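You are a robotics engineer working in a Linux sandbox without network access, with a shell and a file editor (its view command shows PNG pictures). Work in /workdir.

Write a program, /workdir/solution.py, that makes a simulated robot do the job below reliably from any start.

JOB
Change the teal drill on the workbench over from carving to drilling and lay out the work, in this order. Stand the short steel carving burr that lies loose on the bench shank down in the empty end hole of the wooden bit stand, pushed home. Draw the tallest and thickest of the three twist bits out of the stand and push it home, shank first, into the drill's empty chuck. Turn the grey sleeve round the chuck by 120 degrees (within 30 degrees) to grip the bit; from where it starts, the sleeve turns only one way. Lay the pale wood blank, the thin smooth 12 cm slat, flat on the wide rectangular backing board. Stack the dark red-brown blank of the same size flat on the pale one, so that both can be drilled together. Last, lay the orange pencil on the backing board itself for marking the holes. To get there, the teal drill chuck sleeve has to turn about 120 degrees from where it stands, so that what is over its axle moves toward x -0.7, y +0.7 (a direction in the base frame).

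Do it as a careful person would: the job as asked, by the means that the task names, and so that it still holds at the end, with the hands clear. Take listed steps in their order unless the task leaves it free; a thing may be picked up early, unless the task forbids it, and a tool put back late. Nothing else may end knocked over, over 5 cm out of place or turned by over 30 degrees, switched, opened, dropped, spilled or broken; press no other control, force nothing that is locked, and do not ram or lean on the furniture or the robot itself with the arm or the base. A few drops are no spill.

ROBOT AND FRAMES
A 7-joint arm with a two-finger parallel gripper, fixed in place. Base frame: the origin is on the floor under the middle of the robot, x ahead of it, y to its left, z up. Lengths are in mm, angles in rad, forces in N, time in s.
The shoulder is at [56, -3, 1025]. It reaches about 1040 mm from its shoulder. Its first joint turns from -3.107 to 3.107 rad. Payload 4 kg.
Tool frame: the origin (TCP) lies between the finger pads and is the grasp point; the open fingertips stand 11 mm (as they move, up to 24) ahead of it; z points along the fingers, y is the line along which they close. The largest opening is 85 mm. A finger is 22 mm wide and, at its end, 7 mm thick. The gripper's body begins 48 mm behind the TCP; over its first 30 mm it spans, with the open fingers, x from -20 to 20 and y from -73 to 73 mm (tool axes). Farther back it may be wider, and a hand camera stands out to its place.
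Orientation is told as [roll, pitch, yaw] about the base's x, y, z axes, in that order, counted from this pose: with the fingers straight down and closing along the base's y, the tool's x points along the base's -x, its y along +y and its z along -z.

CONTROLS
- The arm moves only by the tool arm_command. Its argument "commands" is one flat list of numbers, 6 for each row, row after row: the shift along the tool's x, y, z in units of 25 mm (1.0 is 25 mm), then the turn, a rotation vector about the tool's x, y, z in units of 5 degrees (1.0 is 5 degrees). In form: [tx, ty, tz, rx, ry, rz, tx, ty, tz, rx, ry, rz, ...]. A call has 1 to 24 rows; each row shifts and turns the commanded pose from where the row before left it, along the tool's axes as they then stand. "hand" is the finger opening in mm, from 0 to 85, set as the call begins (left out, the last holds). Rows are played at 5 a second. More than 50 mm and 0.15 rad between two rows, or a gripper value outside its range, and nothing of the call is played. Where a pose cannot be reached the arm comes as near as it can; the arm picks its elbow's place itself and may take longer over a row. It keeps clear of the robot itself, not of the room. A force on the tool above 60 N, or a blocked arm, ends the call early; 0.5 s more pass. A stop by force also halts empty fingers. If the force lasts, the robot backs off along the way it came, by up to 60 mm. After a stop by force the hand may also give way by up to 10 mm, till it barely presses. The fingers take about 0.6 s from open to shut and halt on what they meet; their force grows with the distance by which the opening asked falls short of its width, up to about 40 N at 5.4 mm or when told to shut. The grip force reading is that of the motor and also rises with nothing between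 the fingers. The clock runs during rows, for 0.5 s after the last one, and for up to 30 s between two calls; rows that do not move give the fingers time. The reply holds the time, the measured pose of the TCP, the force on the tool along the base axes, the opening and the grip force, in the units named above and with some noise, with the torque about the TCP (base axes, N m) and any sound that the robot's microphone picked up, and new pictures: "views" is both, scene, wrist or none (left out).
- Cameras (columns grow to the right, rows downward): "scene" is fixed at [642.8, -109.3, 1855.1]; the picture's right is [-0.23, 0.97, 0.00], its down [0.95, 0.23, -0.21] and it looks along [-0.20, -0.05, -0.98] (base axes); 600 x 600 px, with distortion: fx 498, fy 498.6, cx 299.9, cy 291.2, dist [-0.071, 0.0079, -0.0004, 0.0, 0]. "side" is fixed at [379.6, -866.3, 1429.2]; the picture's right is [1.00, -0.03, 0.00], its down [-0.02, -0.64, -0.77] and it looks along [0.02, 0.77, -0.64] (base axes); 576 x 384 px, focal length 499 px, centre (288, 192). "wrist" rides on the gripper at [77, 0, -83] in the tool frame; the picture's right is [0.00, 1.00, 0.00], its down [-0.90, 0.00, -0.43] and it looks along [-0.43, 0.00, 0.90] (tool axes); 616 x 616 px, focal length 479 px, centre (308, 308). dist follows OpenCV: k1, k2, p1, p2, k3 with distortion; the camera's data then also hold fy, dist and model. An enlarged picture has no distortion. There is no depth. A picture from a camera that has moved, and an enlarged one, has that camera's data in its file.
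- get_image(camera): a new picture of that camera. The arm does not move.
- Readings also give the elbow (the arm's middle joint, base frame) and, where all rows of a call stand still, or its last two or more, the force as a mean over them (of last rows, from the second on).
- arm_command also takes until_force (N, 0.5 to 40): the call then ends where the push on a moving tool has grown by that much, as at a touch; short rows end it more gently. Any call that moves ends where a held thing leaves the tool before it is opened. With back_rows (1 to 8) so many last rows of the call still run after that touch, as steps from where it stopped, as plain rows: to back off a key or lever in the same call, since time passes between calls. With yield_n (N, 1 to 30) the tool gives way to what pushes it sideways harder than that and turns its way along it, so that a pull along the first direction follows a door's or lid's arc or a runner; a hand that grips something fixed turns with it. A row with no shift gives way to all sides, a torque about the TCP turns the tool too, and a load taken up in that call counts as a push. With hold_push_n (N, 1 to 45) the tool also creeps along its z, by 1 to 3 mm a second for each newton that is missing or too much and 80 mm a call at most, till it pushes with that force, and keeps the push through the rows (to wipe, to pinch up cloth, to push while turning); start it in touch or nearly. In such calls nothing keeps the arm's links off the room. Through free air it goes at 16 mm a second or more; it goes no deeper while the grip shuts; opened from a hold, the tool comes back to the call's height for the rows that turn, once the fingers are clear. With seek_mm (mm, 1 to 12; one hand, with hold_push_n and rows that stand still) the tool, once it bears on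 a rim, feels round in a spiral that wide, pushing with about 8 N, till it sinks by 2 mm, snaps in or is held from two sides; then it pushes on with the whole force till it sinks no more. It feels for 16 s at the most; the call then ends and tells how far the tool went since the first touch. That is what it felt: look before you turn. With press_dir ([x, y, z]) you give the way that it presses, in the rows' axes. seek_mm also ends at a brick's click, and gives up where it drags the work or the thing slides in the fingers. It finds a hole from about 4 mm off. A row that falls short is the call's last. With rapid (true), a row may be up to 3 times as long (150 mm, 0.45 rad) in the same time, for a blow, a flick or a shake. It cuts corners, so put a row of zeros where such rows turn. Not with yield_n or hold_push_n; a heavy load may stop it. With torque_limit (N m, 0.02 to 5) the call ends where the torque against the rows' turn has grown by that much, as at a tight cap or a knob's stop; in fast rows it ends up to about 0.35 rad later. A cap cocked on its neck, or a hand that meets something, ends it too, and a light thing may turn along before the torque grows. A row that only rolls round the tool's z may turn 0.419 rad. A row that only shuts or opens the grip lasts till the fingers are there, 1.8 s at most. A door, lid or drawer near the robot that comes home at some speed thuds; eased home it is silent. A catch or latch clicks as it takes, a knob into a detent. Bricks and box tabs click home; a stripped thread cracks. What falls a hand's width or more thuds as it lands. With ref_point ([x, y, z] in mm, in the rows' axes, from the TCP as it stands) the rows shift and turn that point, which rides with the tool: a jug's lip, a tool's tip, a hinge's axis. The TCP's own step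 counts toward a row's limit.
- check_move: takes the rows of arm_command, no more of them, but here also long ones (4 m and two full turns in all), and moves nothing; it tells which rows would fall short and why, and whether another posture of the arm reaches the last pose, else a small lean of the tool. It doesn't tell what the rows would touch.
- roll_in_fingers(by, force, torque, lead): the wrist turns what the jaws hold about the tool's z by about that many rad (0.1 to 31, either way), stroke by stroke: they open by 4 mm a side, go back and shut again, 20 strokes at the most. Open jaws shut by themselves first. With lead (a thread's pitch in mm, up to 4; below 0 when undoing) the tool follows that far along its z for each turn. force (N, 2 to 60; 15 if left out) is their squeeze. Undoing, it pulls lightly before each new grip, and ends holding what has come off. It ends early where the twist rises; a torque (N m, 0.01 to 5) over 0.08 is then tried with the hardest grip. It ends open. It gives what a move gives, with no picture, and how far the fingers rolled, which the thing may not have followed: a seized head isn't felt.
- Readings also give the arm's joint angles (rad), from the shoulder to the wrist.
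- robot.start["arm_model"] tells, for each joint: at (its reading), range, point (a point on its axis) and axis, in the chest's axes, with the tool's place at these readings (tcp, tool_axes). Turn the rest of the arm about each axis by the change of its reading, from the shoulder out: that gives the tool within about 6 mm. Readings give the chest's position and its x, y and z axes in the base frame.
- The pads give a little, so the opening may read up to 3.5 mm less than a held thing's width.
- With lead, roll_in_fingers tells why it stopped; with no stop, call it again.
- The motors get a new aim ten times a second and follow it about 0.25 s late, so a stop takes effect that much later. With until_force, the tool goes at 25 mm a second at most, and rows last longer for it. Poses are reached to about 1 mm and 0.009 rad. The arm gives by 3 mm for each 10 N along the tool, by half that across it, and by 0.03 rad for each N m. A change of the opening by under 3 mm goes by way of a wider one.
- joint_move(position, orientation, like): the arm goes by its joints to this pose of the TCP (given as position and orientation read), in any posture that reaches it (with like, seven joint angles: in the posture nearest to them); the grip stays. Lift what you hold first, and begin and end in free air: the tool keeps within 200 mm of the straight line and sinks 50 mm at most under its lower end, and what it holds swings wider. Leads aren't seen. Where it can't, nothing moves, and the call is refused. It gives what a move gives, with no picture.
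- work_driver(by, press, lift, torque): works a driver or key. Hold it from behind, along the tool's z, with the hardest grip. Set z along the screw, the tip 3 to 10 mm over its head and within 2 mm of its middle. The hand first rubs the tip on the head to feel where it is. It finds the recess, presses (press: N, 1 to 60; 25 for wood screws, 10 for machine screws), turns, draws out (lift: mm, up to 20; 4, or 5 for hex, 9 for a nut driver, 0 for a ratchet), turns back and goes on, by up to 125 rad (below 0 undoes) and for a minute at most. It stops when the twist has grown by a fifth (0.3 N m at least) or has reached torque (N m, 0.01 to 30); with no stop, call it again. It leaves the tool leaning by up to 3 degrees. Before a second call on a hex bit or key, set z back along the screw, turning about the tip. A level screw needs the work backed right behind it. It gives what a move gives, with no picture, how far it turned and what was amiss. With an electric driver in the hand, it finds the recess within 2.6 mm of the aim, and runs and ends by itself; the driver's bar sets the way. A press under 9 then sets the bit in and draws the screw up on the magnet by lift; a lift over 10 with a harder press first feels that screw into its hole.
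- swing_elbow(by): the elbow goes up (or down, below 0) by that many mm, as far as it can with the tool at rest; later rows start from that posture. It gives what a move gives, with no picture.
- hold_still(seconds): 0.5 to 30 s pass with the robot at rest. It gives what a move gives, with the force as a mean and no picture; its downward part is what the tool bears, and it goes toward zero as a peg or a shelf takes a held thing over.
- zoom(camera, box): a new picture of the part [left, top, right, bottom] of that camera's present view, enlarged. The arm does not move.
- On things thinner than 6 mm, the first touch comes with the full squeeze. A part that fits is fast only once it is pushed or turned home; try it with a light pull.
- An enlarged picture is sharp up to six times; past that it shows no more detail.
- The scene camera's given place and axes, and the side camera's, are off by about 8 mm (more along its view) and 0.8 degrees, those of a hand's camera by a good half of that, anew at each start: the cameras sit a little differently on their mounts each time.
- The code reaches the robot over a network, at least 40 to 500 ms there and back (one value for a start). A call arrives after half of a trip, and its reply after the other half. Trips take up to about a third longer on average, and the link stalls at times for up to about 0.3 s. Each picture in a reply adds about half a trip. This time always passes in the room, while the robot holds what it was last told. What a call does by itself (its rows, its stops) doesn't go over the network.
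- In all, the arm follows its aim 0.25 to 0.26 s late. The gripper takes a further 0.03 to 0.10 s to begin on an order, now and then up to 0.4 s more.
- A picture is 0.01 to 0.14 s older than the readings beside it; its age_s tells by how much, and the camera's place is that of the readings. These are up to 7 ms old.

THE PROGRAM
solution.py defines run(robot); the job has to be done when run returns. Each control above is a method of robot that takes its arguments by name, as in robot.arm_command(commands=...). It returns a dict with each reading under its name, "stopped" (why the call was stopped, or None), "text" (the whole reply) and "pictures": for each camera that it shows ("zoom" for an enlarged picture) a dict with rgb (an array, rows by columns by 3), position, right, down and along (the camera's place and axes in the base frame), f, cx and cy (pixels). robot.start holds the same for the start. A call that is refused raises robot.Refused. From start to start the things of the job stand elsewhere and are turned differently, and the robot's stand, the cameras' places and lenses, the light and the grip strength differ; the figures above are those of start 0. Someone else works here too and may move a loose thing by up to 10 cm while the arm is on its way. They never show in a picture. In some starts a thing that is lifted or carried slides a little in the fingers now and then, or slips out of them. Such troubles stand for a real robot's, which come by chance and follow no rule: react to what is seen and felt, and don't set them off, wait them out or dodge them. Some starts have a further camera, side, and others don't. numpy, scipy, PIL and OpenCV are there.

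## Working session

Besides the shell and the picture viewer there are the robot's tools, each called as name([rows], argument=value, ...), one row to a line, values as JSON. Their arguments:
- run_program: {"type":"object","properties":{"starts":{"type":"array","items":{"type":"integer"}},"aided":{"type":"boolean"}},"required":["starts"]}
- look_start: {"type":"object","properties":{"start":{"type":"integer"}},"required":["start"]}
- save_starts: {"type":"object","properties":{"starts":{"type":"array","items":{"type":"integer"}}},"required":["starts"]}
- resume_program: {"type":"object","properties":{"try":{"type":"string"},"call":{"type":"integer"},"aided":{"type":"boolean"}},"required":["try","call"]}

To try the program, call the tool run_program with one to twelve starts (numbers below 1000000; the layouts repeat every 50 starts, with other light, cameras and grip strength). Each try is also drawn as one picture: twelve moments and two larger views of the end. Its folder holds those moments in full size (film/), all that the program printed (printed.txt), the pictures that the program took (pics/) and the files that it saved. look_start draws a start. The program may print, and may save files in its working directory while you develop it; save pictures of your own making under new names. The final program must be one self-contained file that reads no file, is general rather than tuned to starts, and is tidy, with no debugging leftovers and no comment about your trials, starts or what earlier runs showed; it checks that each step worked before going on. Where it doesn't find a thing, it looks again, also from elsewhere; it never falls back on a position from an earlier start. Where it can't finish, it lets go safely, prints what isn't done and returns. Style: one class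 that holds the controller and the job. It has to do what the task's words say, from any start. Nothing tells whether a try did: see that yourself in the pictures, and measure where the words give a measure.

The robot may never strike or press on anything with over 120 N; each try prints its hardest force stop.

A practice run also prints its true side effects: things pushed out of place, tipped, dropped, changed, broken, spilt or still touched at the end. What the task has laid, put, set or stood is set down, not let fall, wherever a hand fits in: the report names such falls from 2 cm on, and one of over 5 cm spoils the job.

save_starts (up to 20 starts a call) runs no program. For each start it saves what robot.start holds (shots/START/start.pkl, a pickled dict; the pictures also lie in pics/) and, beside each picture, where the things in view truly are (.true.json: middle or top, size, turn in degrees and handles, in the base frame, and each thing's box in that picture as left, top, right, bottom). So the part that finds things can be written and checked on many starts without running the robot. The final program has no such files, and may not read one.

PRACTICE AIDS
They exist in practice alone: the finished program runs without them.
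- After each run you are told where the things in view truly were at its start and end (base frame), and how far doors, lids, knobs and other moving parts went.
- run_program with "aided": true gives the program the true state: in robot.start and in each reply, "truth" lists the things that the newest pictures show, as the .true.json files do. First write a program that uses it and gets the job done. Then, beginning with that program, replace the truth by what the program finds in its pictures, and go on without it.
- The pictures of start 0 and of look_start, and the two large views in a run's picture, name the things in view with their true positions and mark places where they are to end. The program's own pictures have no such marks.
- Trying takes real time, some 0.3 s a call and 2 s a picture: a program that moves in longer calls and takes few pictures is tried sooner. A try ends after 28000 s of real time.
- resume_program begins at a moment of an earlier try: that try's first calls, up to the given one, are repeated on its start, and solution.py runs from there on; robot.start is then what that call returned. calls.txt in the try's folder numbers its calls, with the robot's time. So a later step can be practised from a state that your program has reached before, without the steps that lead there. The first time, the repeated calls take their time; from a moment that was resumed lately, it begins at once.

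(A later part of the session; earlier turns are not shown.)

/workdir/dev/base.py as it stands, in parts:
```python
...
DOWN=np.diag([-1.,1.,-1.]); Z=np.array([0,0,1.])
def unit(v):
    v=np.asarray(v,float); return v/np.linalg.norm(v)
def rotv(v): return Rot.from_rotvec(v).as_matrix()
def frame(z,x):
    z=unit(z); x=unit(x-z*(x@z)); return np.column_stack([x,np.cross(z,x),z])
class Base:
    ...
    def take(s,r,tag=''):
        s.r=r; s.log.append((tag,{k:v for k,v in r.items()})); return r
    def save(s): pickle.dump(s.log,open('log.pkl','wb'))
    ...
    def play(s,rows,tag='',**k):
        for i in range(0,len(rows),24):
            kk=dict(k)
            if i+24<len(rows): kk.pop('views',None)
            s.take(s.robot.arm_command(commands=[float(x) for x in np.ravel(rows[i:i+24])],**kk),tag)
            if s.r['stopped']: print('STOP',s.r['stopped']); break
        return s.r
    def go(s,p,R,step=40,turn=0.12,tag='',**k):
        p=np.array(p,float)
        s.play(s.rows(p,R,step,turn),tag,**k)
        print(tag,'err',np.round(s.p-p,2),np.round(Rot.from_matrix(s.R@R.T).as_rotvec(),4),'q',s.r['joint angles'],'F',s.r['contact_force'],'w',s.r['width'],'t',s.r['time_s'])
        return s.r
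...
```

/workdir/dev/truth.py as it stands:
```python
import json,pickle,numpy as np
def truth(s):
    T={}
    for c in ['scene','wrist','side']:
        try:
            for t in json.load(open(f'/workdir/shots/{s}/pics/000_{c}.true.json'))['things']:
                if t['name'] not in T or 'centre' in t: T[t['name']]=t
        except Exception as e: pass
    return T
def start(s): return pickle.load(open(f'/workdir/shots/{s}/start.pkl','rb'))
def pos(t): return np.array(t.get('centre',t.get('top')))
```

View /tmp/v/a.png

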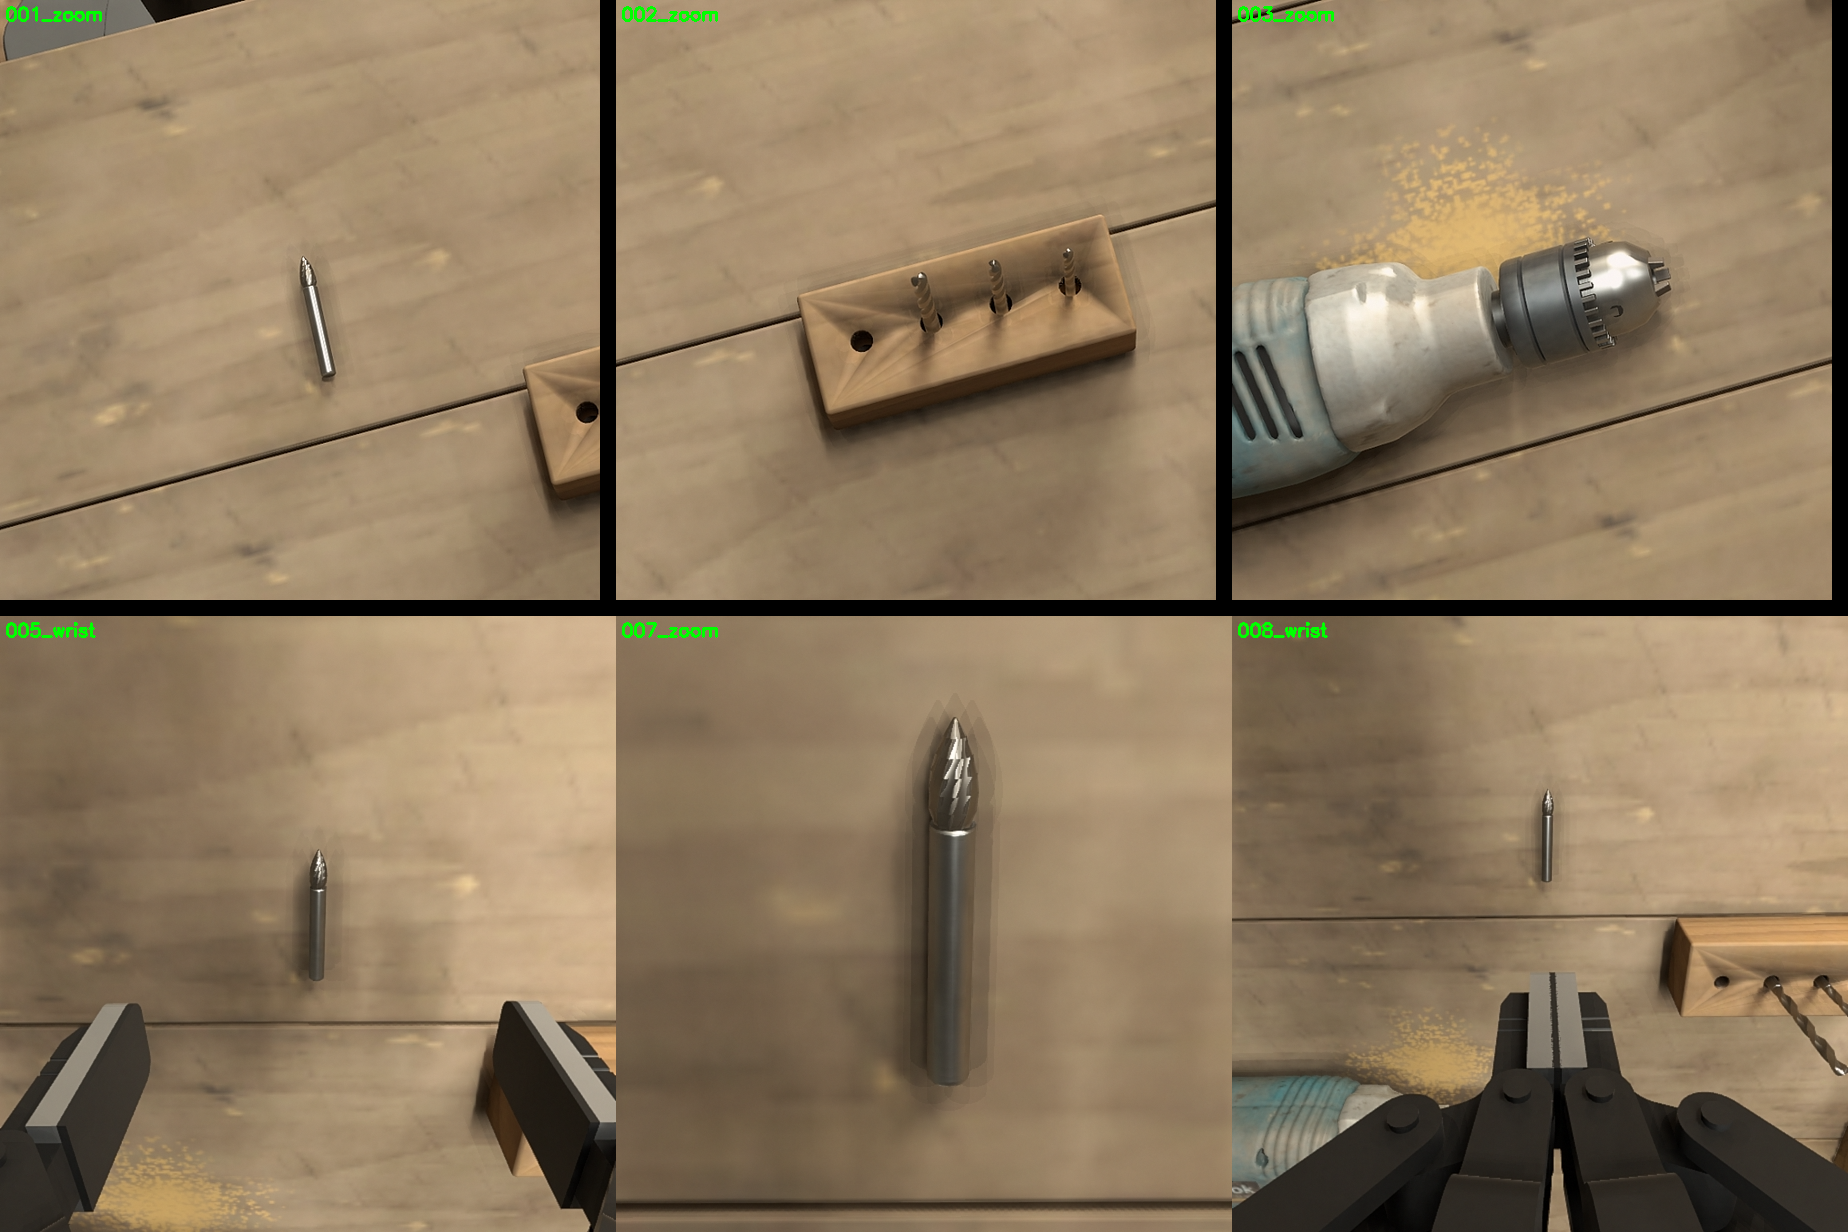

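View /tmp/v/b.png

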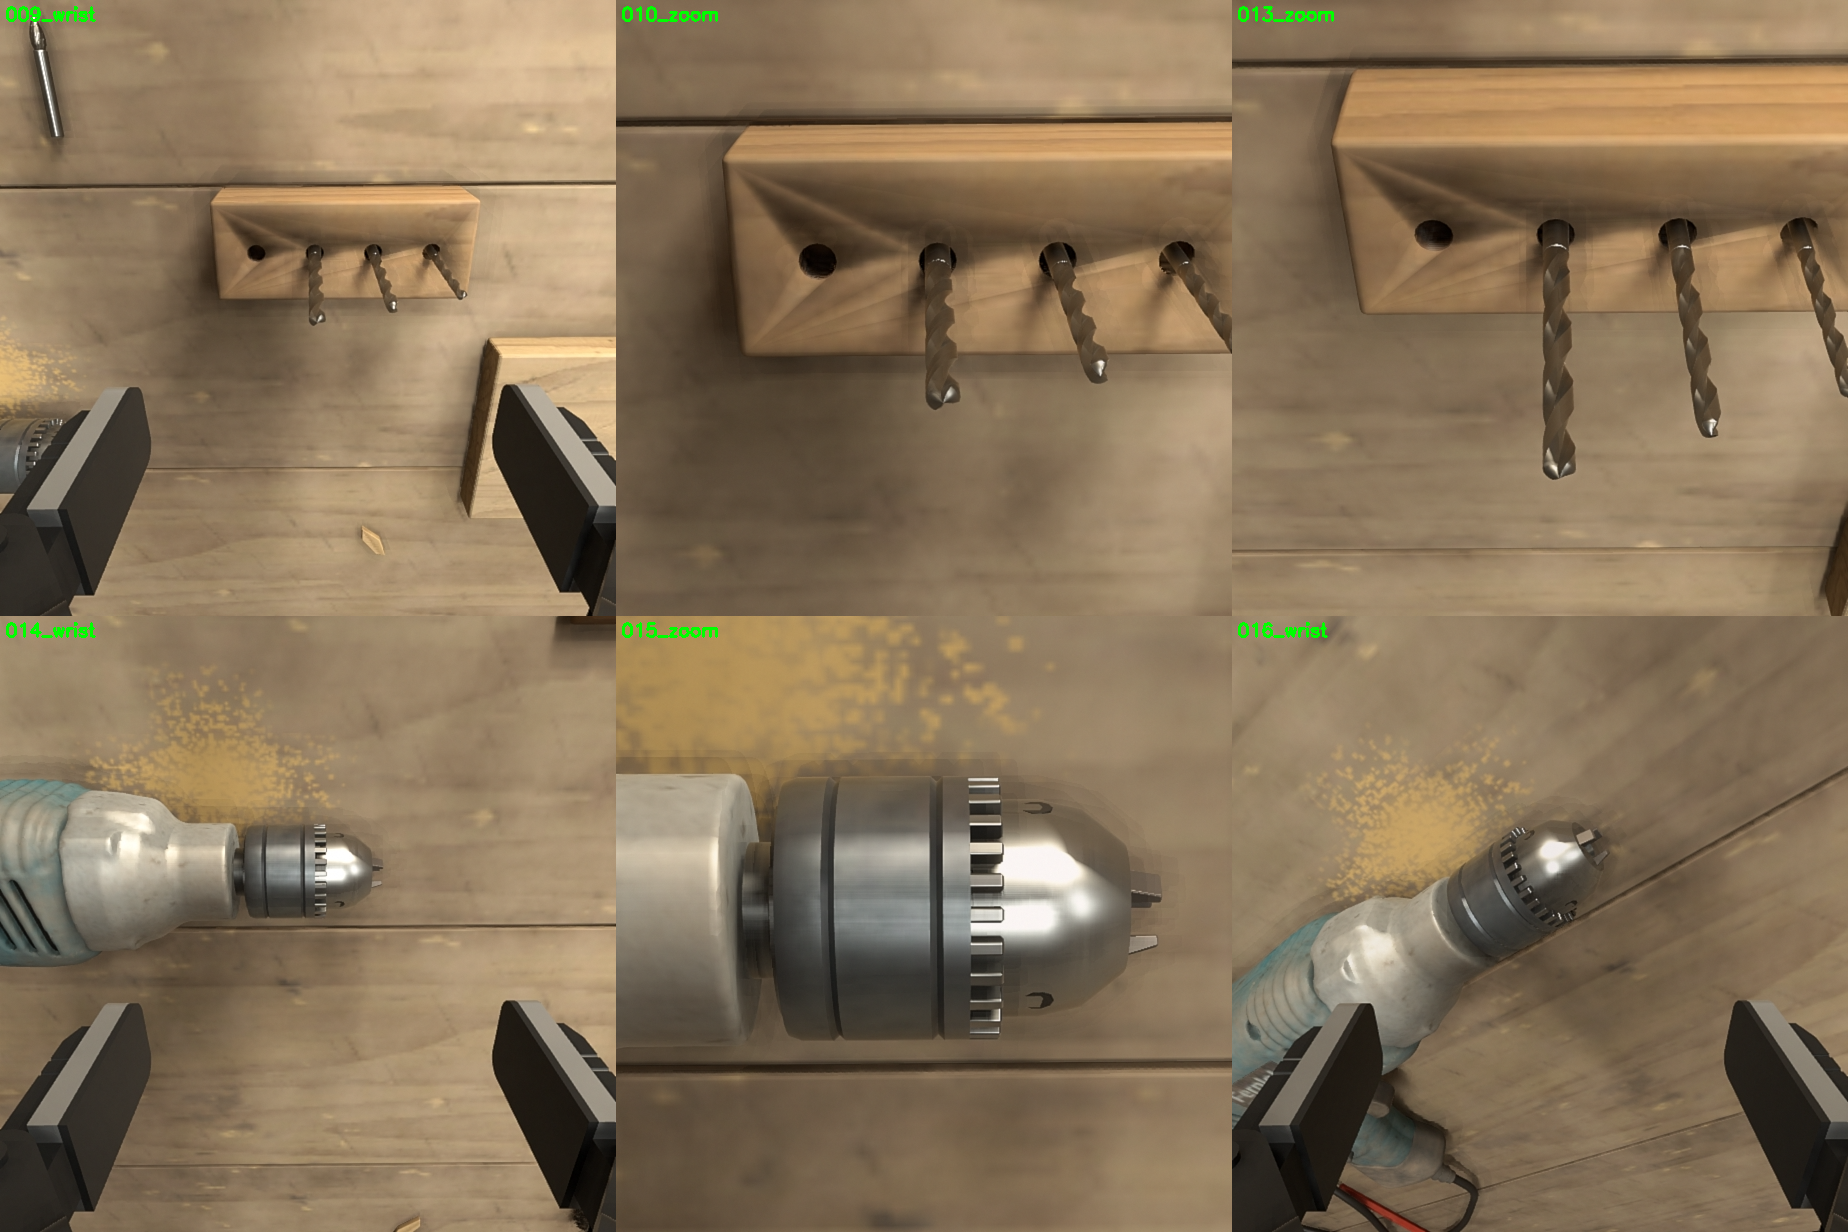

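```bash
cd /workdir/dev; cat > kin.py <<'E'
from base import *
class Kin:
    def __init__(s,start):
        m=start['arm_model']; A=np.array(start['chest axes']).T; o=np.array(start['chest position'])
        s.at=np.array(m['at']); s.lim=np.array(m['range'])
        s.pt=np.array(m['point'])@A.T+o; s.ax=np.array(m['axis'])@A.T; s.ax/=np.linalg.norm(s.ax,axis=1)[:,None]
        s.tcp=A@np.array(m['tcp'])+o; s.R0=A@np.array(m['tool_axes']).T
    def fk(s,q):
        R=np.eye(3); t=np.zeros(3); P=[];W=[]
        for i in range(7):
            P.append(R@s.pt[i]+t); W.append(R@s.ax[i])
            Q=rotv(s.ax[i]*(q[i]-s.at[i]))
            t=t+R@(s.pt[i]-Q@s.pt[i]); R=R@Q
        return R@s.tcp+t,R@s.R0,np.array(P),np.array(W)
E
python3 - <<'E'
from kin import *
from truth import *
np.set_printoptions(precision=4,suppress=True,linewidth=200)
k=Kin(start(2))
L=pickle.load(open('../runs/003_start2/log.pkl','rb'))
for tag,r in L:
    if 'joint angles' in r:
        p,R,P,W=k.fk(r['joint angles']); Rm=Rot.from_euler('xyz',r['orientation']).as_matrix()@DOWN
        w=r['pictures'].get('wrist')
        print(tag,p-r['position'],Rot.from_matrix(R@Rm.T).as_rotvec(),P[3]-r['elbow'])
        if w is not None:
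            C=np.column_stack([w['right'],w['down'],w['along']])
            print('    ',Rm.T@(w['position']-r['position']),(Rm.T@C).T.ravel(),w['age_s'])
    else: print(tag,r.keys(), r['text'])
p,R,P,W=k.fk(np.zeros(7)); print(p,R,P,W,sep='\n')
print(L[-3][1]['text'])
for s in range(0,40,3):
    d=start(s); print(s,d['joint angles'],d['orientation'],d['elbow'])
E
```

```text
carving burr dict_keys(['stopped', 'text', '5.94 times; it has an f, cx and cy of its own', 'truth', 'pictures']) 5.94 times; it has an f, cx and cy of its own
thick drill bit dict_keys(['stopped', 'text', '5.98 times; it has an f, cx and cy of its own', 'truth', 'pictures']) 5.98 times; it has an f, cx and cy of its own
teal drill chuck sleeve dict_keys(['stopped', 'text', '5.89 times; it has an f, cx and cy of its own', 'truth', 'pictures']) 5.89 times; it has an f, cx and cy of its own
burr high [-0.5298 -0.5271 -0.1253] [ 0.0001  0.002  -0.0007] [-0.4034 -1.0962  1.9097]
     [ 76.5302  -0.2312 -84.4548] [ 0.0001  1.      0.0003 -0.9026  0.0003 -0.4303 -0.4303 -0.0003  0.9026] 0.116
burr low [-0.0866 -0.0623 -0.0558] [-0.0002 -0.0002 -0.0005] [ 0.2203 -2.036   0.0598]
     [ 76.8216  -0.4044 -84.1162] [ 0.0001  1.     -0.0007 -0.9025 -0.0002 -0.4307 -0.4307  0.0006  0.9025] 0.109
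burr zoom dict_keys(['stopped', 'text', '2.80 times; it has an f, cx and cy of its own', 'truth', 'pictures']) 2.80 times; it has an f, cx and cy of its own
closed [-0.9108 -0.1803 -0.6052] [ 0.0003  0.0018 -0.0026] [ 0.6846  0.8219 -1.4933]
     [ 76.3136  -0.0476 -84.0365] [-0.0004  1.      0.0009 -0.9021  0.     -0.4312 -0.4312 -0.0009  0.9021] 0.109
stand [ 0.4046 -0.2355  0.119 ] [-0.0012 -0.0008 -0.0002] [3.1181 3.4134 2.9214]
     [ 76.6683   0.1374 -84.1468] [-0.0006  1.     -0.     -0.902  -0.0005 -0.4317 -0.4317 -0.0003  0.902 ] 0.101
stand zoom dict_keys(['stopped', 'text', '2.05 times; it has an f, cx and cy of its own', 'truth', 'pictures']) 2.05 times; it has an f, cx and cy of its own
stand tilt [-0.6699 -0.6822  0.4814] [-0.0011 -0.0009  0.0001] [-0.4111 -1.5668  2.1801]
     [ 76.0746  -0.1885 -84.3677] [ 0.001   1.     -0.0018 -0.9025  0.0002 -0.4307 -0.4307  0.0021  0.9025] 0.097
stand zoom dict_keys(['stopped', 'text', '2.05 times; it has an f, cx and cy of its own', 'truth', 'pictures']) 2.05 times; it has an f, cx and cy of its own
chuck [ 0.6913 -0.3378  0.1046] [-0.0013  0.      0.0024] [ 2.3573 -0.9442 -0.4205]
     [ 76.7688  -0.0266 -83.9474] [ 0.0007  1.      0.     -0.9018  0.0006 -0.432  -0.432   0.0004  0.9018] 0.108
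chuck zoom dict_keys(['stopped', 'text', '2.80 times; it has an f, cx and cy of its own', 'truth', 'pictures']) 2.80 times; it has an f, cx and cy of its own
chuck front [-0.8481 -0.2158 -0.2426] [ 0.0001  0.0028 -0.0018] [-1.4034  1.2765 -0.9603]
     [ 76.5888   0.0404 -84.1029] [-0.0014  1.      0.0005 -0.9022 -0.001  -0.4312 -0.4312 -0.0011  0.9022] 0.097
chuck zoom dict_keys(['stopped', 'text', '2.80 times; it has an f, cx and cy of its own', 'truth', 'pictures']) 2.80 times; it has an f, cx and cy of its own
 dict_keys(['stopped', 'text', 'taken', 'truth', 'pictures']) taken
[  59.8612    1.306  2069.4728]
[[-1.     -0.0001 -0.0002]
 [ 0.0002 -1.      0.    ]
 [-0.0002  0.      1.    ]]
[[  59.9      -0.012   896.4   ]
 [  59.9169   -5.4203 1024.8   ]
 [  59.8942  -11.7917 1235.192 ]
 [  59.8841   -5.3563 1445.5937]
 [  59.8776    0.9896 1653.98  ]
 [  59.8913    1.1622 1759.9728]
 [  59.8868    1.3173 1927.4728]]
[[ 0.      0.      1.    ]
 [ 0.0002  1.      0.    ]
 [ 0.     -0.     -1.    ]
 [ 0.0002  1.     -0.    ]
 [ 0.0001  0.     -1.    ]
 [ 0.0002  1.      0.    ]
 [ 0.0002 -0.     -1.    ]]
time_s: 18.1
position: [25.6, -604.0, 930.4]
orientation: [-0.101, -0.19, -2.211]
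contact_force: [-0.5, 0.0, 0.6]
wrist_torque: [-0.01, 0.0, 0.02]
width: 84.8
gripper_force: 0.0
joint angles: [-1.023, 1.412, 2.053, 1.211, -1.489, 1.878, -3.056]
elbow: [265.5, -364.5, 1086.7]
out of reach, approached as far as the arm can: row 7 (row 7: joint 7 at its end (1 is at the shoulder); short by 4.0 mm and 0.122 rad)
joints allow a turn about the tool's z of: [0.0, -6.109]
chest position: [-0.1, 0.0, 1024.8]
chest axes: [[1.0, 0.0, 0.0], [0.0, 1.0, 0.0], [0.0, 0.0, 1.0]]
0 [-0.894, 0.286, -1.597, 1.466, 0.288, 1.679, 2.468] [0.0, 0.0, 0.0] [120.7, -94.6, 1428.9]
3 [-1.487, 0.168, 0.38, 1.363, -0.063, 1.623, -1.281] [0.0, 0.0, 0.0] [59.3, -70.5, 1439.3]
6 [-0.836, 0.047, 0.035, 1.548, -0.002, 1.546, -2.271] [0.0, 0.0, 0.0] [68.8, -18.3, 1447.8]
9 [-0.873, 0.291, 0.401, 1.382, -0.113, 1.489, -1.873] [0.0, 0.0, 0.0] [133.6, -96.5, 1429.2]
12 [-0.208, 0.234, 0.494, 1.424, -0.11, 1.511, -2.445] [0.0, 0.0, 0.0] [155.4, -27.5, 1433.4]
15 [0.089, 0.119, 0.583, 1.475, -0.065, 1.567, -2.651] [0.0, 0.0, 0.0] [114.8, -3.0, 1442.1]
18 [-1.229, 0.091, 0.031, 1.501, -0.003, 1.55, -1.881] [0.0, 0.0, 0.0] [65.7, -38.3, 1444.2]
21 [-0.974, 0.061, 0.016, 1.461, -0.002, 1.62, -2.152] [0.0, 0.0, 0.0] [69.8, -24.0, 1446.6]
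24 [-1.658, 0.147, -0.002, 1.426, -0.002, 1.569, -1.485] [-0.002, -0.002, -0.002] [49.8, -61.7, 1442.1]
27 [-1.175, 0.297, 0.0, 1.442, 0.0, 1.401, -1.967] [0.0, 0.0, 0.0] [101.7, -117.0, 1425.5]
30 [-1.85, 0.19, 0.002, 1.567, 0.0, 1.384, -1.29] [0.0, 0.0, 0.0] [31.1, -75.7, 1438.8]
33 [-0.508, 0.457, 0.367, 1.216, -0.159, 1.494, -2.286] [-0.002, 0.0, 0.001] [222.3, -96.9, 1401.4]
36 [1.213, 0.309, -0.031, 1.442, 0.01, 1.391, 1.897] [0.0, 0.0, 0.0] [110.0, 117.6, 1427.2]
39 [-0.541, 0.552, -1.25, 1.384, 0.52, 1.566, 2.482] [0.0, 0.0, 0.0] [240.0, -119.3, 1388.0]
```

View /workdir/runs/003_start2/film.png

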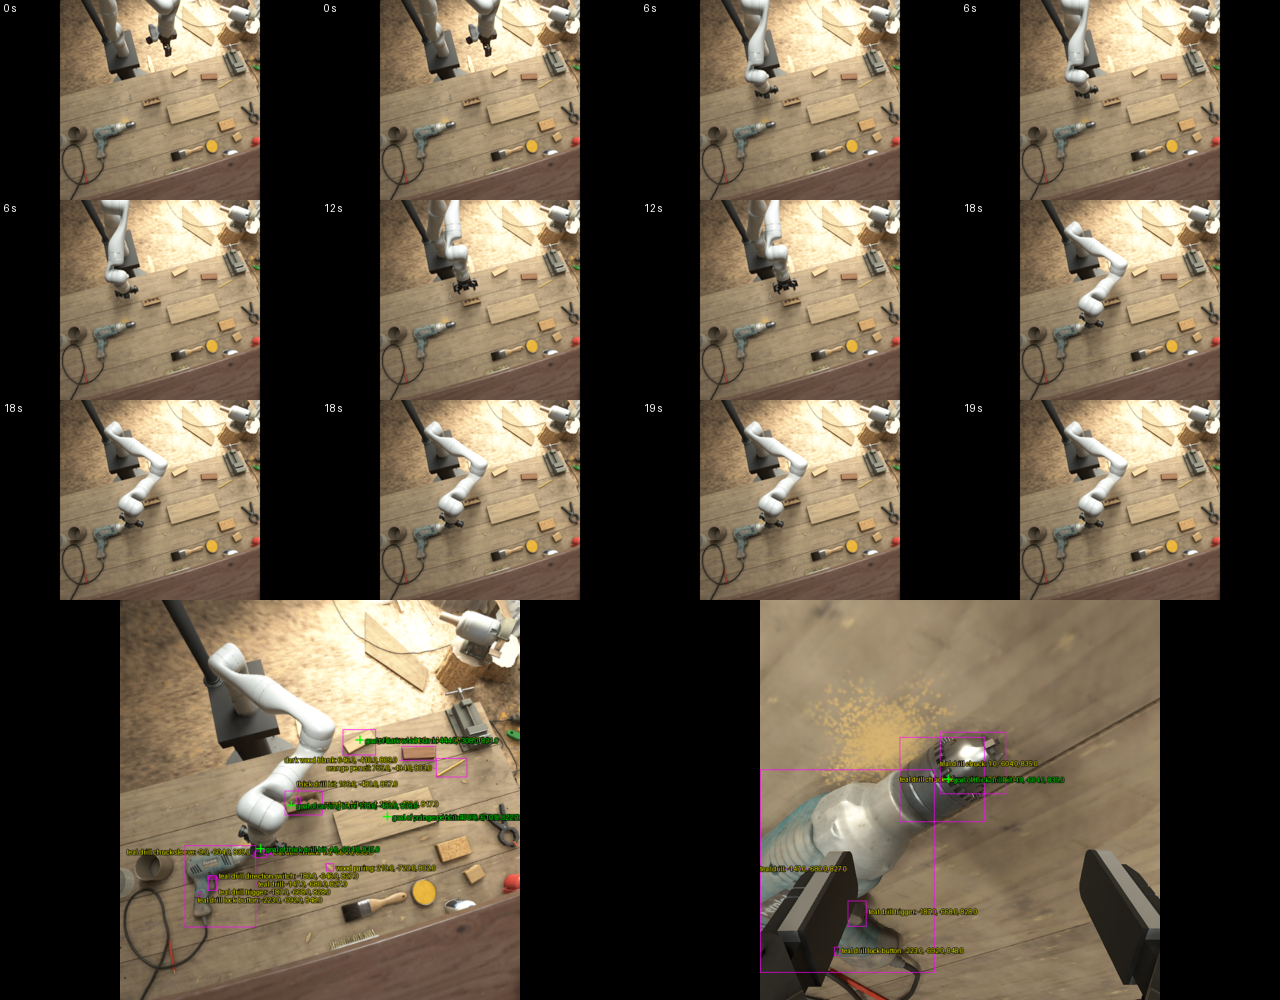

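```bash
cd /workdir/dev; cat > ik.py <<'E'
def wrap(a): return (a+np.pi)%(2*np.pi)-np.pi
def spin(axis,a):
    return Rot.from_rotvec(np.outer(a,axis)).as_matrix()
class Kin:
    def __init__(s,start):
        m=start['arm_model']; A=np.array(start['chest axes']).T; o=np.array(start['chest position'])
        s.at=np.array(m['at']); s.lim=np.array(m['range'])
        s.pt=np.array(m['point'])@A.T+o; s.ax=np.array(m['axis'])@A.T; s.ax/=np.linalg.norm(s.ax,axis=1)[:,None]
        s.tcp=A@np.array(m['tcp'])+o; s.R0=A@np.array(m['tool_axes']).T
        p,s.Rz,P=s.fk(np.zeros(7))
        s.sh=np.r_[P[0,:2],P[1,2]]; s.l1=P[3,2]-P[1,2]; s.l2=P[5,2]-P[3,2]; s.l3=p[2]-P[5,2]
    def fk(s,q):
        R=np.eye(3); t=np.zeros(3); P=[]
        for i in range(7):
            P.append(R@s.pt[i]+t)
            Q=rotv(s.ax[i]*(q[i]-s.at[i]))
            t=t+R@(s.pt[i]-Q@s.pt[i]); R=R@Q
        return R@s.tcp+t,R@s.R0,np.array(P)
    SW=np.radians(np.arange(-80,81,10))
    def ik(s,p,R):
        w=p-R[:,2]*s.l3-s.sh; d=np.linalg.norm(w); n=w/d
        c=(d*d-s.l1**2-s.l2**2)/(2*s.l1*s.l2)
        if abs(c)>=1: return None
        q4=np.arccos(c); a=(s.l1+s.l2*c)*s.l1/d; h=np.sqrt(s.l1**2-a*a)
        up=unit(Z-n*n[2]); e=a*n+h*(np.outer(np.cos(s.SW),up)+np.outer(np.sin(s.SW),np.cross(n,up)))
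        z=e/s.l1; f=(w-e)/s.l2; x=(f-z*c)/np.sin(q4)
        U=np.stack([x,np.cross(z,x),z],-1)
        Wr=(U@rotv([0,q4,0])).transpose(0,2,1)@R@s.Rz.T
        def zyz(M,sg):
            return np.stack([np.arctan2(sg*M[:,1,2],sg*M[:,0,2]),sg*np.arccos(np.clip(M[:,2,2],-1,1)),np.arctan2(sg*M[:,2,1],-sg*M[:,2,0])],-1)
        return np.vstack([np.c_[zyz(U,i)*[1,1,-1],np.full(len(e),q4),zyz(Wr,j)*[-1,1,-1]] for i in (1,-1) for j in (1,-1)])
    def best(s,poses,now=None):
        Q=[s.ik(*x) for x in poses]
        if any(q is None for q in Q): return 1e9,None,-9
        Q=np.array(Q)
        m=np.minimum(Q-s.lim[:,0],s.lim[:,1]-Q).min(axis=(0,2))
        jump=np.abs(np.diff(Q,axis=0))[...,3:].max(axis=(0,2)) if len(Q)>1 else np.zeros(len(m))
        cost=20*np.maximum(0,0.35-m)+100*(m<0.05)+50*(jump>2.5)+np.tile(s.SW**2,4)+3*np.maximum(0,0.5-np.abs(Q[...,5]).min(0))
        if now is not None: cost=cost+0.15*np.abs(Q[0]-now).sum(1)
        i=np.argmin(cost); return cost[i],Q[0,i],m[i]
E
python3 - <<'E'
exec(open('base.py').read()+open('ik.py').read())
from truth import *
np.set_printoptions(precision=2,suppress=True,linewidth=200)
k=Kin(start(2))
p=np.array([200,-500,900.]); R=frame(np.array([0.3,0.2,-1]),np.array([1,0.3,0]))
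Q=k.ik(p,R)
for q in Q[::9]:
    a,b,_=k.fk(q); print(q,a-p,Rot.from_matrix(b@R.T).as_rotvec())
seen=set()
for s in range(40):
    T=truth(s); u=-unit(T['teal drill chuck sleeve']['axis']); v=np.cross(Z,u)
    h=pos(T['fourth stand hole']); c=pos(T['teal drill chuck mouth']); b=pos(T['carving burr'])
    key=tuple(np.round(h/5))
    if key in seen: continue
    seen.add(key); print('start',s,h)
    a=np.radians(15)
    R=frame(-v*np.sin(a)-Z*np.cos(a),v); print('  pick',k.best([(b+Z*100,R),(b+Z*22,R)]))
    out=[]
    for az in range(60,271,15):
        e=u*np.cos(np.radians(az))+v*np.sin(np.radians(az)); R=frame(-e*np.cos(a)-Z*np.sin(a),Z)
        g=h+Z*42-R[:,2]*22
        out.append(f"{az}:{k.best([(g+Z*80,R),(g,R)])[2]:.2f}")
    print('  put',*out)
    for tilt in (30,50):
      a=np.radians(tilt); sg=1 if tilt<45 else -1
      out=[]
      for az in range(60,271,15):
        e=u*np.cos(np.radians(az))+v*np.sin(np.radians(az)); R=frame(-e*np.cos(a)-Z*np.sin(a),Z*sg)
        g=h+u*28+Z*80-R[:,2]*12
        out.append(f"{az}:{k.best([(g+Z*80,R),(g,R)])[2]:.2f}")
      print('  bit',tilt,*out)
      out=[]
      for roll in (-30,-15,0,15,30):
        R=rotv(u*np.radians(roll))@frame(-u*np.sin(a)-Z*np.cos(a),sg*u); g=c+u*80-R[:,2]*12
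        out.append(f"{roll}:{k.best([(g+Z*80+u*50,R),(g+u*50,R),(g,R)])[2]:.2f}")
      print('  chuck',tilt,*out)
    for sg in (1,-1):
        print('  sleeve',sg,k.best([(c-u*13,rotv(u*np.radians(r))@frame(-Z,sg*u)) for r in (25,0,-25)]))
E
```

```text
[-0.9   1.24  1.58  1.32 -1.36  1.99  2.48] [ -6.57 -10.95 -12.04] [-0.  0. -0.]
[-1.61  0.75 -0.25  1.32 -0.15  1.24  1.75] [0.87 2.22 2.22] [-0.  0. -0.]
[-0.91  1.14  1.43  1.32  1.89 -1.87 -0.69] [ -5.03 -10.11 -11.52] [ 0.  0. -0.]
[-1.73  0.78 -0.49  1.32 -3.13 -1.24 -1.52] [-0.26  4.11  4.11] [-0.  0. -0.]
[ 2.21 -1.06 -1.88  1.32 -1.13  1.76  2.4 ] [ 16.23   4.24 -10.63] [-0.  0. -0.]
[ 1.3  -0.83  2.43  1.32  0.18  1.25  1.49] [22.36 -0.22  6.19] [-0.  0. -0.]
[ 2.17 -0.97 -2.05  1.32  2.12 -1.65 -0.8 ] [17.72  4.73 -9.46] [ 0.  0. -0.]
[ 1.22 -0.9   2.23  1.32 -2.8  -1.28 -1.77] [20.15 -1.01  7.76] [ 0.  0. -0.]
start 0 [ 402. -277.  808.]
  pick (np.float64(3.4868893273153865), array([ 0.03,  0.45,  1.32,  2.23, -0.89,  0.73, -2.05]), np.float64(0.18936331752463254))
  put 60:0.06 75:-0.20 90:-0.42 105:-0.39 120:-0.15 135:0.11 150:0.38 165:0.57 180:0.39 195:0.36 210:0.21 225:-0.12 240:-0.46 255:-9.00 270:-9.00
  bit 30 60:0.15 75:-0.06 90:-0.22 105:-0.24 120:-0.11 135:0.09 150:0.32 165:0.36 180:0.45 195:0.38 210:0.34 225:0.11 240:-0.15 255:-0.37 270:-0.54
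  chuck 30 -30:0.68 -15:0.93 0:0.65 15:0.32 30:-9.00
  bit 50 60:0.28 75:0.15 90:0.07 105:0.06 120:0.13 135:0.24 150:0.40 165:0.57 180:0.75 195:0.59 210:0.42 225:0.34 240:0.17 255:0.04 270:-0.03
  chuck 50 -30:0.76 -15:0.36 0:0.44 15:0.32 30:-0.08
  sleeve 1 (np.float64(2.553012454380943), array([-0.84,  1.21,  0.37,  0.58, -0.24,  1.81,  1.83]), np.float64(0.23098082726897973))
  sleeve -1 (np.float64(2.5546179013802166), array([-0.84,  1.21,  0.37,  0.58, -0.24,  1.81, -1.31]), np.float64(0.23084761314721458))
start 2 [ 138. -480.  808.]
  pick (np.float64(1.137730874166388), array([-0.76,  0.49,  1.18,  2.12, -0.85,  0.73, -2.24]), np.float64(0.30682124018208246))
  put 60:0.22 75:-0.03 90:-0.22 105:-0.24 120:-0.08 135:0.16 150:0.43 165:0.59 180:0.38 195:0.36 210:0.16 225:-0.26 240:-9.00 255:-9.00 270:-9.00
  bit 30 60:0.32 75:0.11 90:-0.05 105:-0.09 120:-0.00 135:0.18 150:0.40 165:0.44 180:0.54 195:0.38 210:0.35 225:0.01 240:-0.38 255:-9.00 270:-9.00
  chuck 30 -30:0.87 -15:0.85 0:0.50 15:-0.03 30:-9.00
  bit 50 60:0.45 75:0.31 90:0.22 105:0.20 120:0.25 135:0.35 150:0.50 165:0.68 180:0.77 195:0.57 210:0.38 225:0.27 240:0.06 255:-0.12 270:-0.25
  chuck 50 -30:0.68 -15:0.47 0:0.37 15:-9.00 30:-9.00
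  sleeve 1 (1000000000.0, None, -9)
  sleeve -1 (1000000000.0, None, -9)
start 3 [ 138. -530.  808.]
  pick (np.float64(0.22909154186560154), array([-1.05,  0.45,  0.78,  1.98, -0.61,  0.65, -2.52]), np.float64(0.4640639125582928))
  put 60:0.33 75:0.10 90:-0.06 105:-0.07 120:0.07 135:0.30 150:0.58 165:0.58 180:0.37 195:0.37 210:-0.06 225:-9.00 240:-9.00 255:-9.00 270:-9.00
  bit 30 60:0.44 75:0.23 90:0.10 105:0.07 120:0.15 135:0.33 150:0.41 165:0.56 180:0.55 195:0.38 210:0.17 225:-9.00 240:-9.00 255:-9.00 270:-9.00
  chuck 30 -30:1.06 -15:0.77 0:0.35 15:-9.00 30:-9.00
  bit 50 60:0.59 75:0.45 90:0.37 105:0.35 120:0.40 135:0.51 150:0.67 165:0.85 180:0.71 195:0.49 210:0.35 225:0.08 240:-0.29 255:-9.00 270:-9.00
  chuck 50 -30:0.64 -15:0.45 0:0.04 15:-9.00 30:-9.00
  sleeve 1 (1000000000.0, None, -9)
  sleeve -1 (1000000000.0, None, -9)
start 4 [562. 480. 808.]
  pick (np.float64(0.0), array([ 0.49,  1.07, -0.  ,  0.59, -0.23,  1.37, -2.03]), np.float64(0.550523557116779))
  put 60:0.50 75:0.69 90:0.42 105:0.66 120:0.38 135:-9.00 150:-9.00 165:-9.00 180:-9.00 195:-9.00 210:-9.00 225:-9.00 240:-9.00 255:-9.00 270:-9.00
  bit 30 60:0.55 75:0.47 90:0.70 105:0.83 120:0.52 135:-9.00 150:-9.00 165:-9.00 180:-9.00 195:-9.00 210:-9.00 225:-9.00 240:-9.00 255:-9.00 270:-9.00
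  chuck 30 -30:1.13 -15:0.84 0:0.26 15:-9.00 30:-9.00
  bit 50 60:0.82 75:0.93 90:1.09 105:0.87 120:0.58 135:0.22 150:-9.00 165:-9.00 180:-9.00 195:-9.00 210:-9.00 225:-9.00 240:-9.00 255:-9.00 270:-9.00
  chuck 50 -30:1.12 -15:0.83 0:0.76 15:0.27 30:-9.00
  sleeve 1 (1000000000.0, None, -9)
  sleeve -1 (1000000000.0, None, -9)
start 5 [ 188. -480.  808.]
  pick (np.float64(1.0892336230123987), array([-0.61,  0.49,  1.18,  2.12, -0.81,  0.7 , -2.42]), np.float64(0.3092461027397819))
  put 60:0.35 75:0.09 90:-0.12 105:-0.22 120:-0.12 135:0.09 150:0.35 165:0.63 180:0.48 195:0.37 210:0.29 225:-0.14 240:-9.00 255:-9.00 270:-9.00
  bit 30 60:0.44 75:0.22 90:0.04 105:-0.05 120:-0.01 135:0.14 150:0.35 165:0.42 180:0.54 195:0.45 210:0.39 225:0.09 240:-0.32 255:-9.00 270:-9.00
  chuck 30 -30:0.95 -15:0.76 0:0.41 15:-9.00 30:-9.00
  bit 50 60:0.55 75:0.40 90:0.29 105:0.24 120:0.26 135:0.35 150:0.48 165:0.65 180:0.84 195:0.63 210:0.43 225:0.31 240:0.08 255:-0.12 270:-0.32
  chuck 50 -30:0.59 -15:0.42 0:0.23 15:-9.00 30:-9.00
  sleeve 1 (1000000000.0, None, -9)
  sleeve -1 (1000000000.0, None, -9)
start 6 [ 188. -430.  808.]
  pick (np.float64(4.114098544846673), array([-0.43,  0.44,  1.36,  2.26, -0.82,  0.67, -2.37]), np.float64(0.15800285664806824))
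  put 60:0.26 75:-0.00 90:-0.25 105:-0.41 120:-0.29 135:-0.05 150:0.21 165:0.48 180:0.52 195:0.44 210:0.38 225:0.10 240:-0.25 255:-9.00 270:-9.00
  bit 30 60:0.35 75:0.12 90:-0.08 105:-0.20 120:-0.17 135:-0.02 150:0.19 165:0.43 180:0.42 195:0.50 210:0.38 225:0.26 240:-0.01 255:-0.29 270:-0.58
  chuck 30 -30:0.78 -15:0.83 0:0.53 15:0.17 30:-9.00
  bit 50 60:0.43 75:0.28 90:0.16 105:0.10 120:0.11 135:0.19 150:0.33 165:0.49 180:0.67 195:0.70 210:0.52 225:0.35 240:0.26 255:0.09 270:-0.03
  chuck 50 -30:0.62 -15:0.37 0:0.37 15:0.06 30:-9.00
  sleeve 1 (np.float64(1.631732957695026), array([-1.49,  1.16,  0.38,  0.7 , -0.29,  1.75,  1.74]), np.float64(0.2900461359191464))
  sleeve -1 (np.float64(1.6327184597864228), array([-1.49,  1.16,  0.38,  0.7 , -0.29,  1.75, -1.41]), np.float64(0.2899465447404497))
start 15 [ 138. -430.  808.]
  pick (np.float64(4.169623277410434), array([-0.61,  0.44,  1.36,  2.26, -0.87,  0.7 , -2.16]), np.float64(0.1552266200198802))
  put 60:0.13 75:-0.14 90:-0.38 105:-0.45 120:-0.23 135:0.03 150:0.29 165:0.56 180:0.45 195:0.35 210:0.31 225:-0.00 240:-0.33 255:-9.00 270:-9.00
  bit 30 60:0.21 75:-0.01 90:-0.19 105:-0.26 120:-0.16 135:0.03 150:0.25 165:0.49 180:0.43 195:0.43 210:0.37 225:0.19 240:-0.08 255:-0.31 270:-0.49
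  chuck 30 -30:0.70 -15:0.91 0:0.61 15:0.29 30:-9.00
  bit 50 60:0.32 75:0.18 90:0.09 105:0.05 120:0.10 135:0.20 150:0.35 165:0.52 180:0.70 195:0.64 210:0.47 225:0.35 240:0.22 255:0.08 270:-0.01
  chuck 50 -30:0.70 -15:0.35 0:0.39 15:0.25 30:-0.23
  sleeve 1 (np.float64(1.6449034694147115), array([-1.57,  1.17,  0.38,  0.68, -0.26,  1.76,  1.8 ]), np.float64(0.28212569084461503))
  sleeve -1 (np.float64(1.6463088771747088), array([-1.57,  1.17,  0.38,  0.68, -0.26,  1.76, -1.34]), np.float64(0.28200285836495587))
start 21 [ 437. -312.  808.]
  pick (np.float64(0.44571169738895), array([-0.26,  0.4 ,  0.89,  2.09, -0.67,  0.64, -2.34]), np.float64(0.3412181393291607))
  put 60:0.16 75:-0.08 90:-0.23 105:-0.20 120:-0.01 135:0.24 150:0.51 165:0.55 180:0.36 195:0.34 210:0.06 225:-9.00 240:-9.00 255:-9.00 270:-9.00
  bit 30 60:0.27 75:0.07 90:-0.07 105:-0.08 120:0.04 135:0.23 150:0.46 165:0.47 180:0.54 195:0.40 210:0.26 225:-0.08 240:-9.00 255:-9.00 270:-9.00
  chuck 30 -30:0.86 -15:0.89 0:0.54 15:0.04 30:-9.00
  bit 50 60:0.41 75:0.29 90:0.21 105:0.21 120:0.27 135:0.39 150:0.55 165:0.73 180:0.72 195:0.52 210:0.38 225:0.21 240:0.00 255:-0.17 270:-0.28
  chuck 50 -30:0.73 -15:0.49 0:0.35 15:0.04 30:-9.00
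  sleeve 1 (1000000000.0, None, -9)
  sleeve -1 (1000000000.0, None, -9)
start 36 [530. 138. 808.]
  pick (np.float64(1.6280281346182277), array([ 1.02,  0.49,  1.21,  2.15, -0.8 ,  0.69, -2.45]), np.float64(0.2823063771594905))
  put 60:0.36 75:0.10 90:-0.13 105:-0.24 120:-0.16 135:0.05 150:0.31 165:0.59 180:0.50 195:0.40 210:0.34 225:-0.05 240:-9.00 255:-9.00 270:-9.00
  bit 30 60:0.45 75:0.22 90:0.04 105:-0.06 120:-0.04 135:0.10 150:0.31 165:0.39 180:0.51 195:0.47 210:0.38 225:0.14 240:-0.22 255:-9.00 270:-9.00
  chuck 30 -30:0.94 -15:0.76 0:0.41 15:-9.00 30:-9.00
  bit 50 60:0.55 75:0.39 90:0.28 105:0.22 120:0.24 135:0.32 150:0.45 165:0.62 180:0.80 195:0.66 210:0.46 225:0.35 240:0.12 255:-0.07 270:-0.24
  chuck 50 -30:0.57 -15:0.41 0:0.23 15:-9.00 30:-9.00
  sleeve 1 (np.float64(106.69672615044874), array([ 0.02,  1.36,  0.35,  0.23, -0.32,  2.01,  1.63]), np.float64(0.03258159495964996))
  sleeve -1 (np.float64(106.69709864123239), array([ 0.02,  1.36,  0.35,  0.23, -0.32,  2.01, -1.51]), np.float64(0.0325181513225834))
start 39 [430.  88. 808.]
  pick (np.float64(107.73604575819583), array([ 1.26,  0.4 ,  1.65,  2.42, -0.85,  0.67, -2.14]), np.float64(-0.023094504019389284))
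  put 60:0.07 75:-0.20 90:-9.00 105:-9.00 120:-0.47 135:-0.14 150:0.13 165:0.38 180:0.51 195:0.45 210:0.38 225:0.20 240:-0.05 255:-0.27 270:-0.42
  bit 30 60:0.14 75:-0.09 90:-0.32 105:-0.51 120:-0.39 135:-0.17 150:0.07 165:0.30 180:0.52 195:0.37 210:0.42 225:0.35 240:0.14 255:-0.05 270:-0.19
  chuck 30 -30:0.53 -15:0.76 0:0.69 15:0.39 30:0.07
  bit 50 60:0.22 75:0.07 90:-0.05 105:-0.10 120:-0.07 135:0.03 150:0.17 165:0.33 180:0.49 195:0.66 210:0.56 225:0.43 240:0.37 255:0.24 270:0.16
  chuck 50 -30:0.71 -15:0.61 0:0.45 15:0.37 30:0.11
  sleeve 1 (np.float64(0.42160355428151), array([-0.35,  1.04, -0.61,  1.07,  0.47,  1.6 ,  1.36]), np.float64(0.43668541964124197))
  sleeve -1 (np.float64(0.2741556778080377), array([ 0.16,  1.04,  0.61,  1.07, -0.39,  1.58, -1.19]), np.float64(0.43668541964124197))
```

```bash
cd /workdir; cat > dev/e2.py <<'E'
def run(robot):
    np.set_printoptions(precision=3,suppress=True,linewidth=200)
    s=Base(robot); k=Kin(robot.start)
    T={t['name']:t for t in robot.start['truth']}
    P=lambda n: np.array(T[n].get('centre',T[n].get('top')))
    u=-unit(T['teal drill chuck sleeve']['axis']); v=np.cross(Z,u)
    def show(tag): print(tag,s.r['time_s'],s.p,s.r['orientation'],s.r['contact_force'],s.r['wrist_torque'],s.r['width'],s.r['gripper_force'],s.r['joint angles'],s.r['stopped'])
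    b=P('carving burr')
    R=frame(-Z,u)
    p=b+u*60+Z*100
    c,q,m=k.best([(p,R)],np.array(s.r['joint angles'])); print(q)
    s.jump(p,R,q); print(s.r['text'])
    for i in range(3):
        s.take(robot.hold_still(seconds=0.5)); show('hold')
    s.play([np.zeros(6)],hand=0); show('zero')
    s.play([np.zeros(6)]); show('zero')
    s.play([[1.6,0,0,0,0,0]]); show('x40')
    s.take(robot.hold_still(seconds=1)); show('hold')
    s.play([np.zeros(6)]); show('zero')
    for i in range(4):
        s.play([[-0.02,0,0,0,0,0]]); show('x-.5')
    for i in range(4):
        s.play([[0,0.02,0,0,0,0]]); show('y+.5')
    s.play([[-1.5,0,0,0,0,0],np.zeros(6),np.zeros(6),np.zeros(6)]); show('x-37.5')
    s.go(p-Z*68,R,tag='low')
    s.play([[0,0,0.04,0,0,0]]*16,until_force=3); show('touch'); print(s.r['text'])
    s.take(robot.hold_still(seconds=1)); show('hold')
    for i in range(4):
        s.play([[0,0,0.04,0,0,0],np.zeros(6),np.zeros(6),np.zeros(6)]); show('press')
    for i in range(7):
        s.play([[0,0,-0.04,0,0,0],np.zeros(6),np.zeros(6),np.zeros(6)]); show('unpress')
    for w in (20,55,85):
        s.play([[0,0,-0.2,0,0,0]]+[np.zeros(6)]*3,hand=w); show('open')
        s.play([[0,0,0.04,0,0,0]]*24,until_force=3); show('touch')
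    s.play([[0,0,-1.5,0,0,0]]*2)
    s.save()
E
cat dev/base.py dev/ik.py dev/e2.py > solution.py
```

```text
(no output)
```

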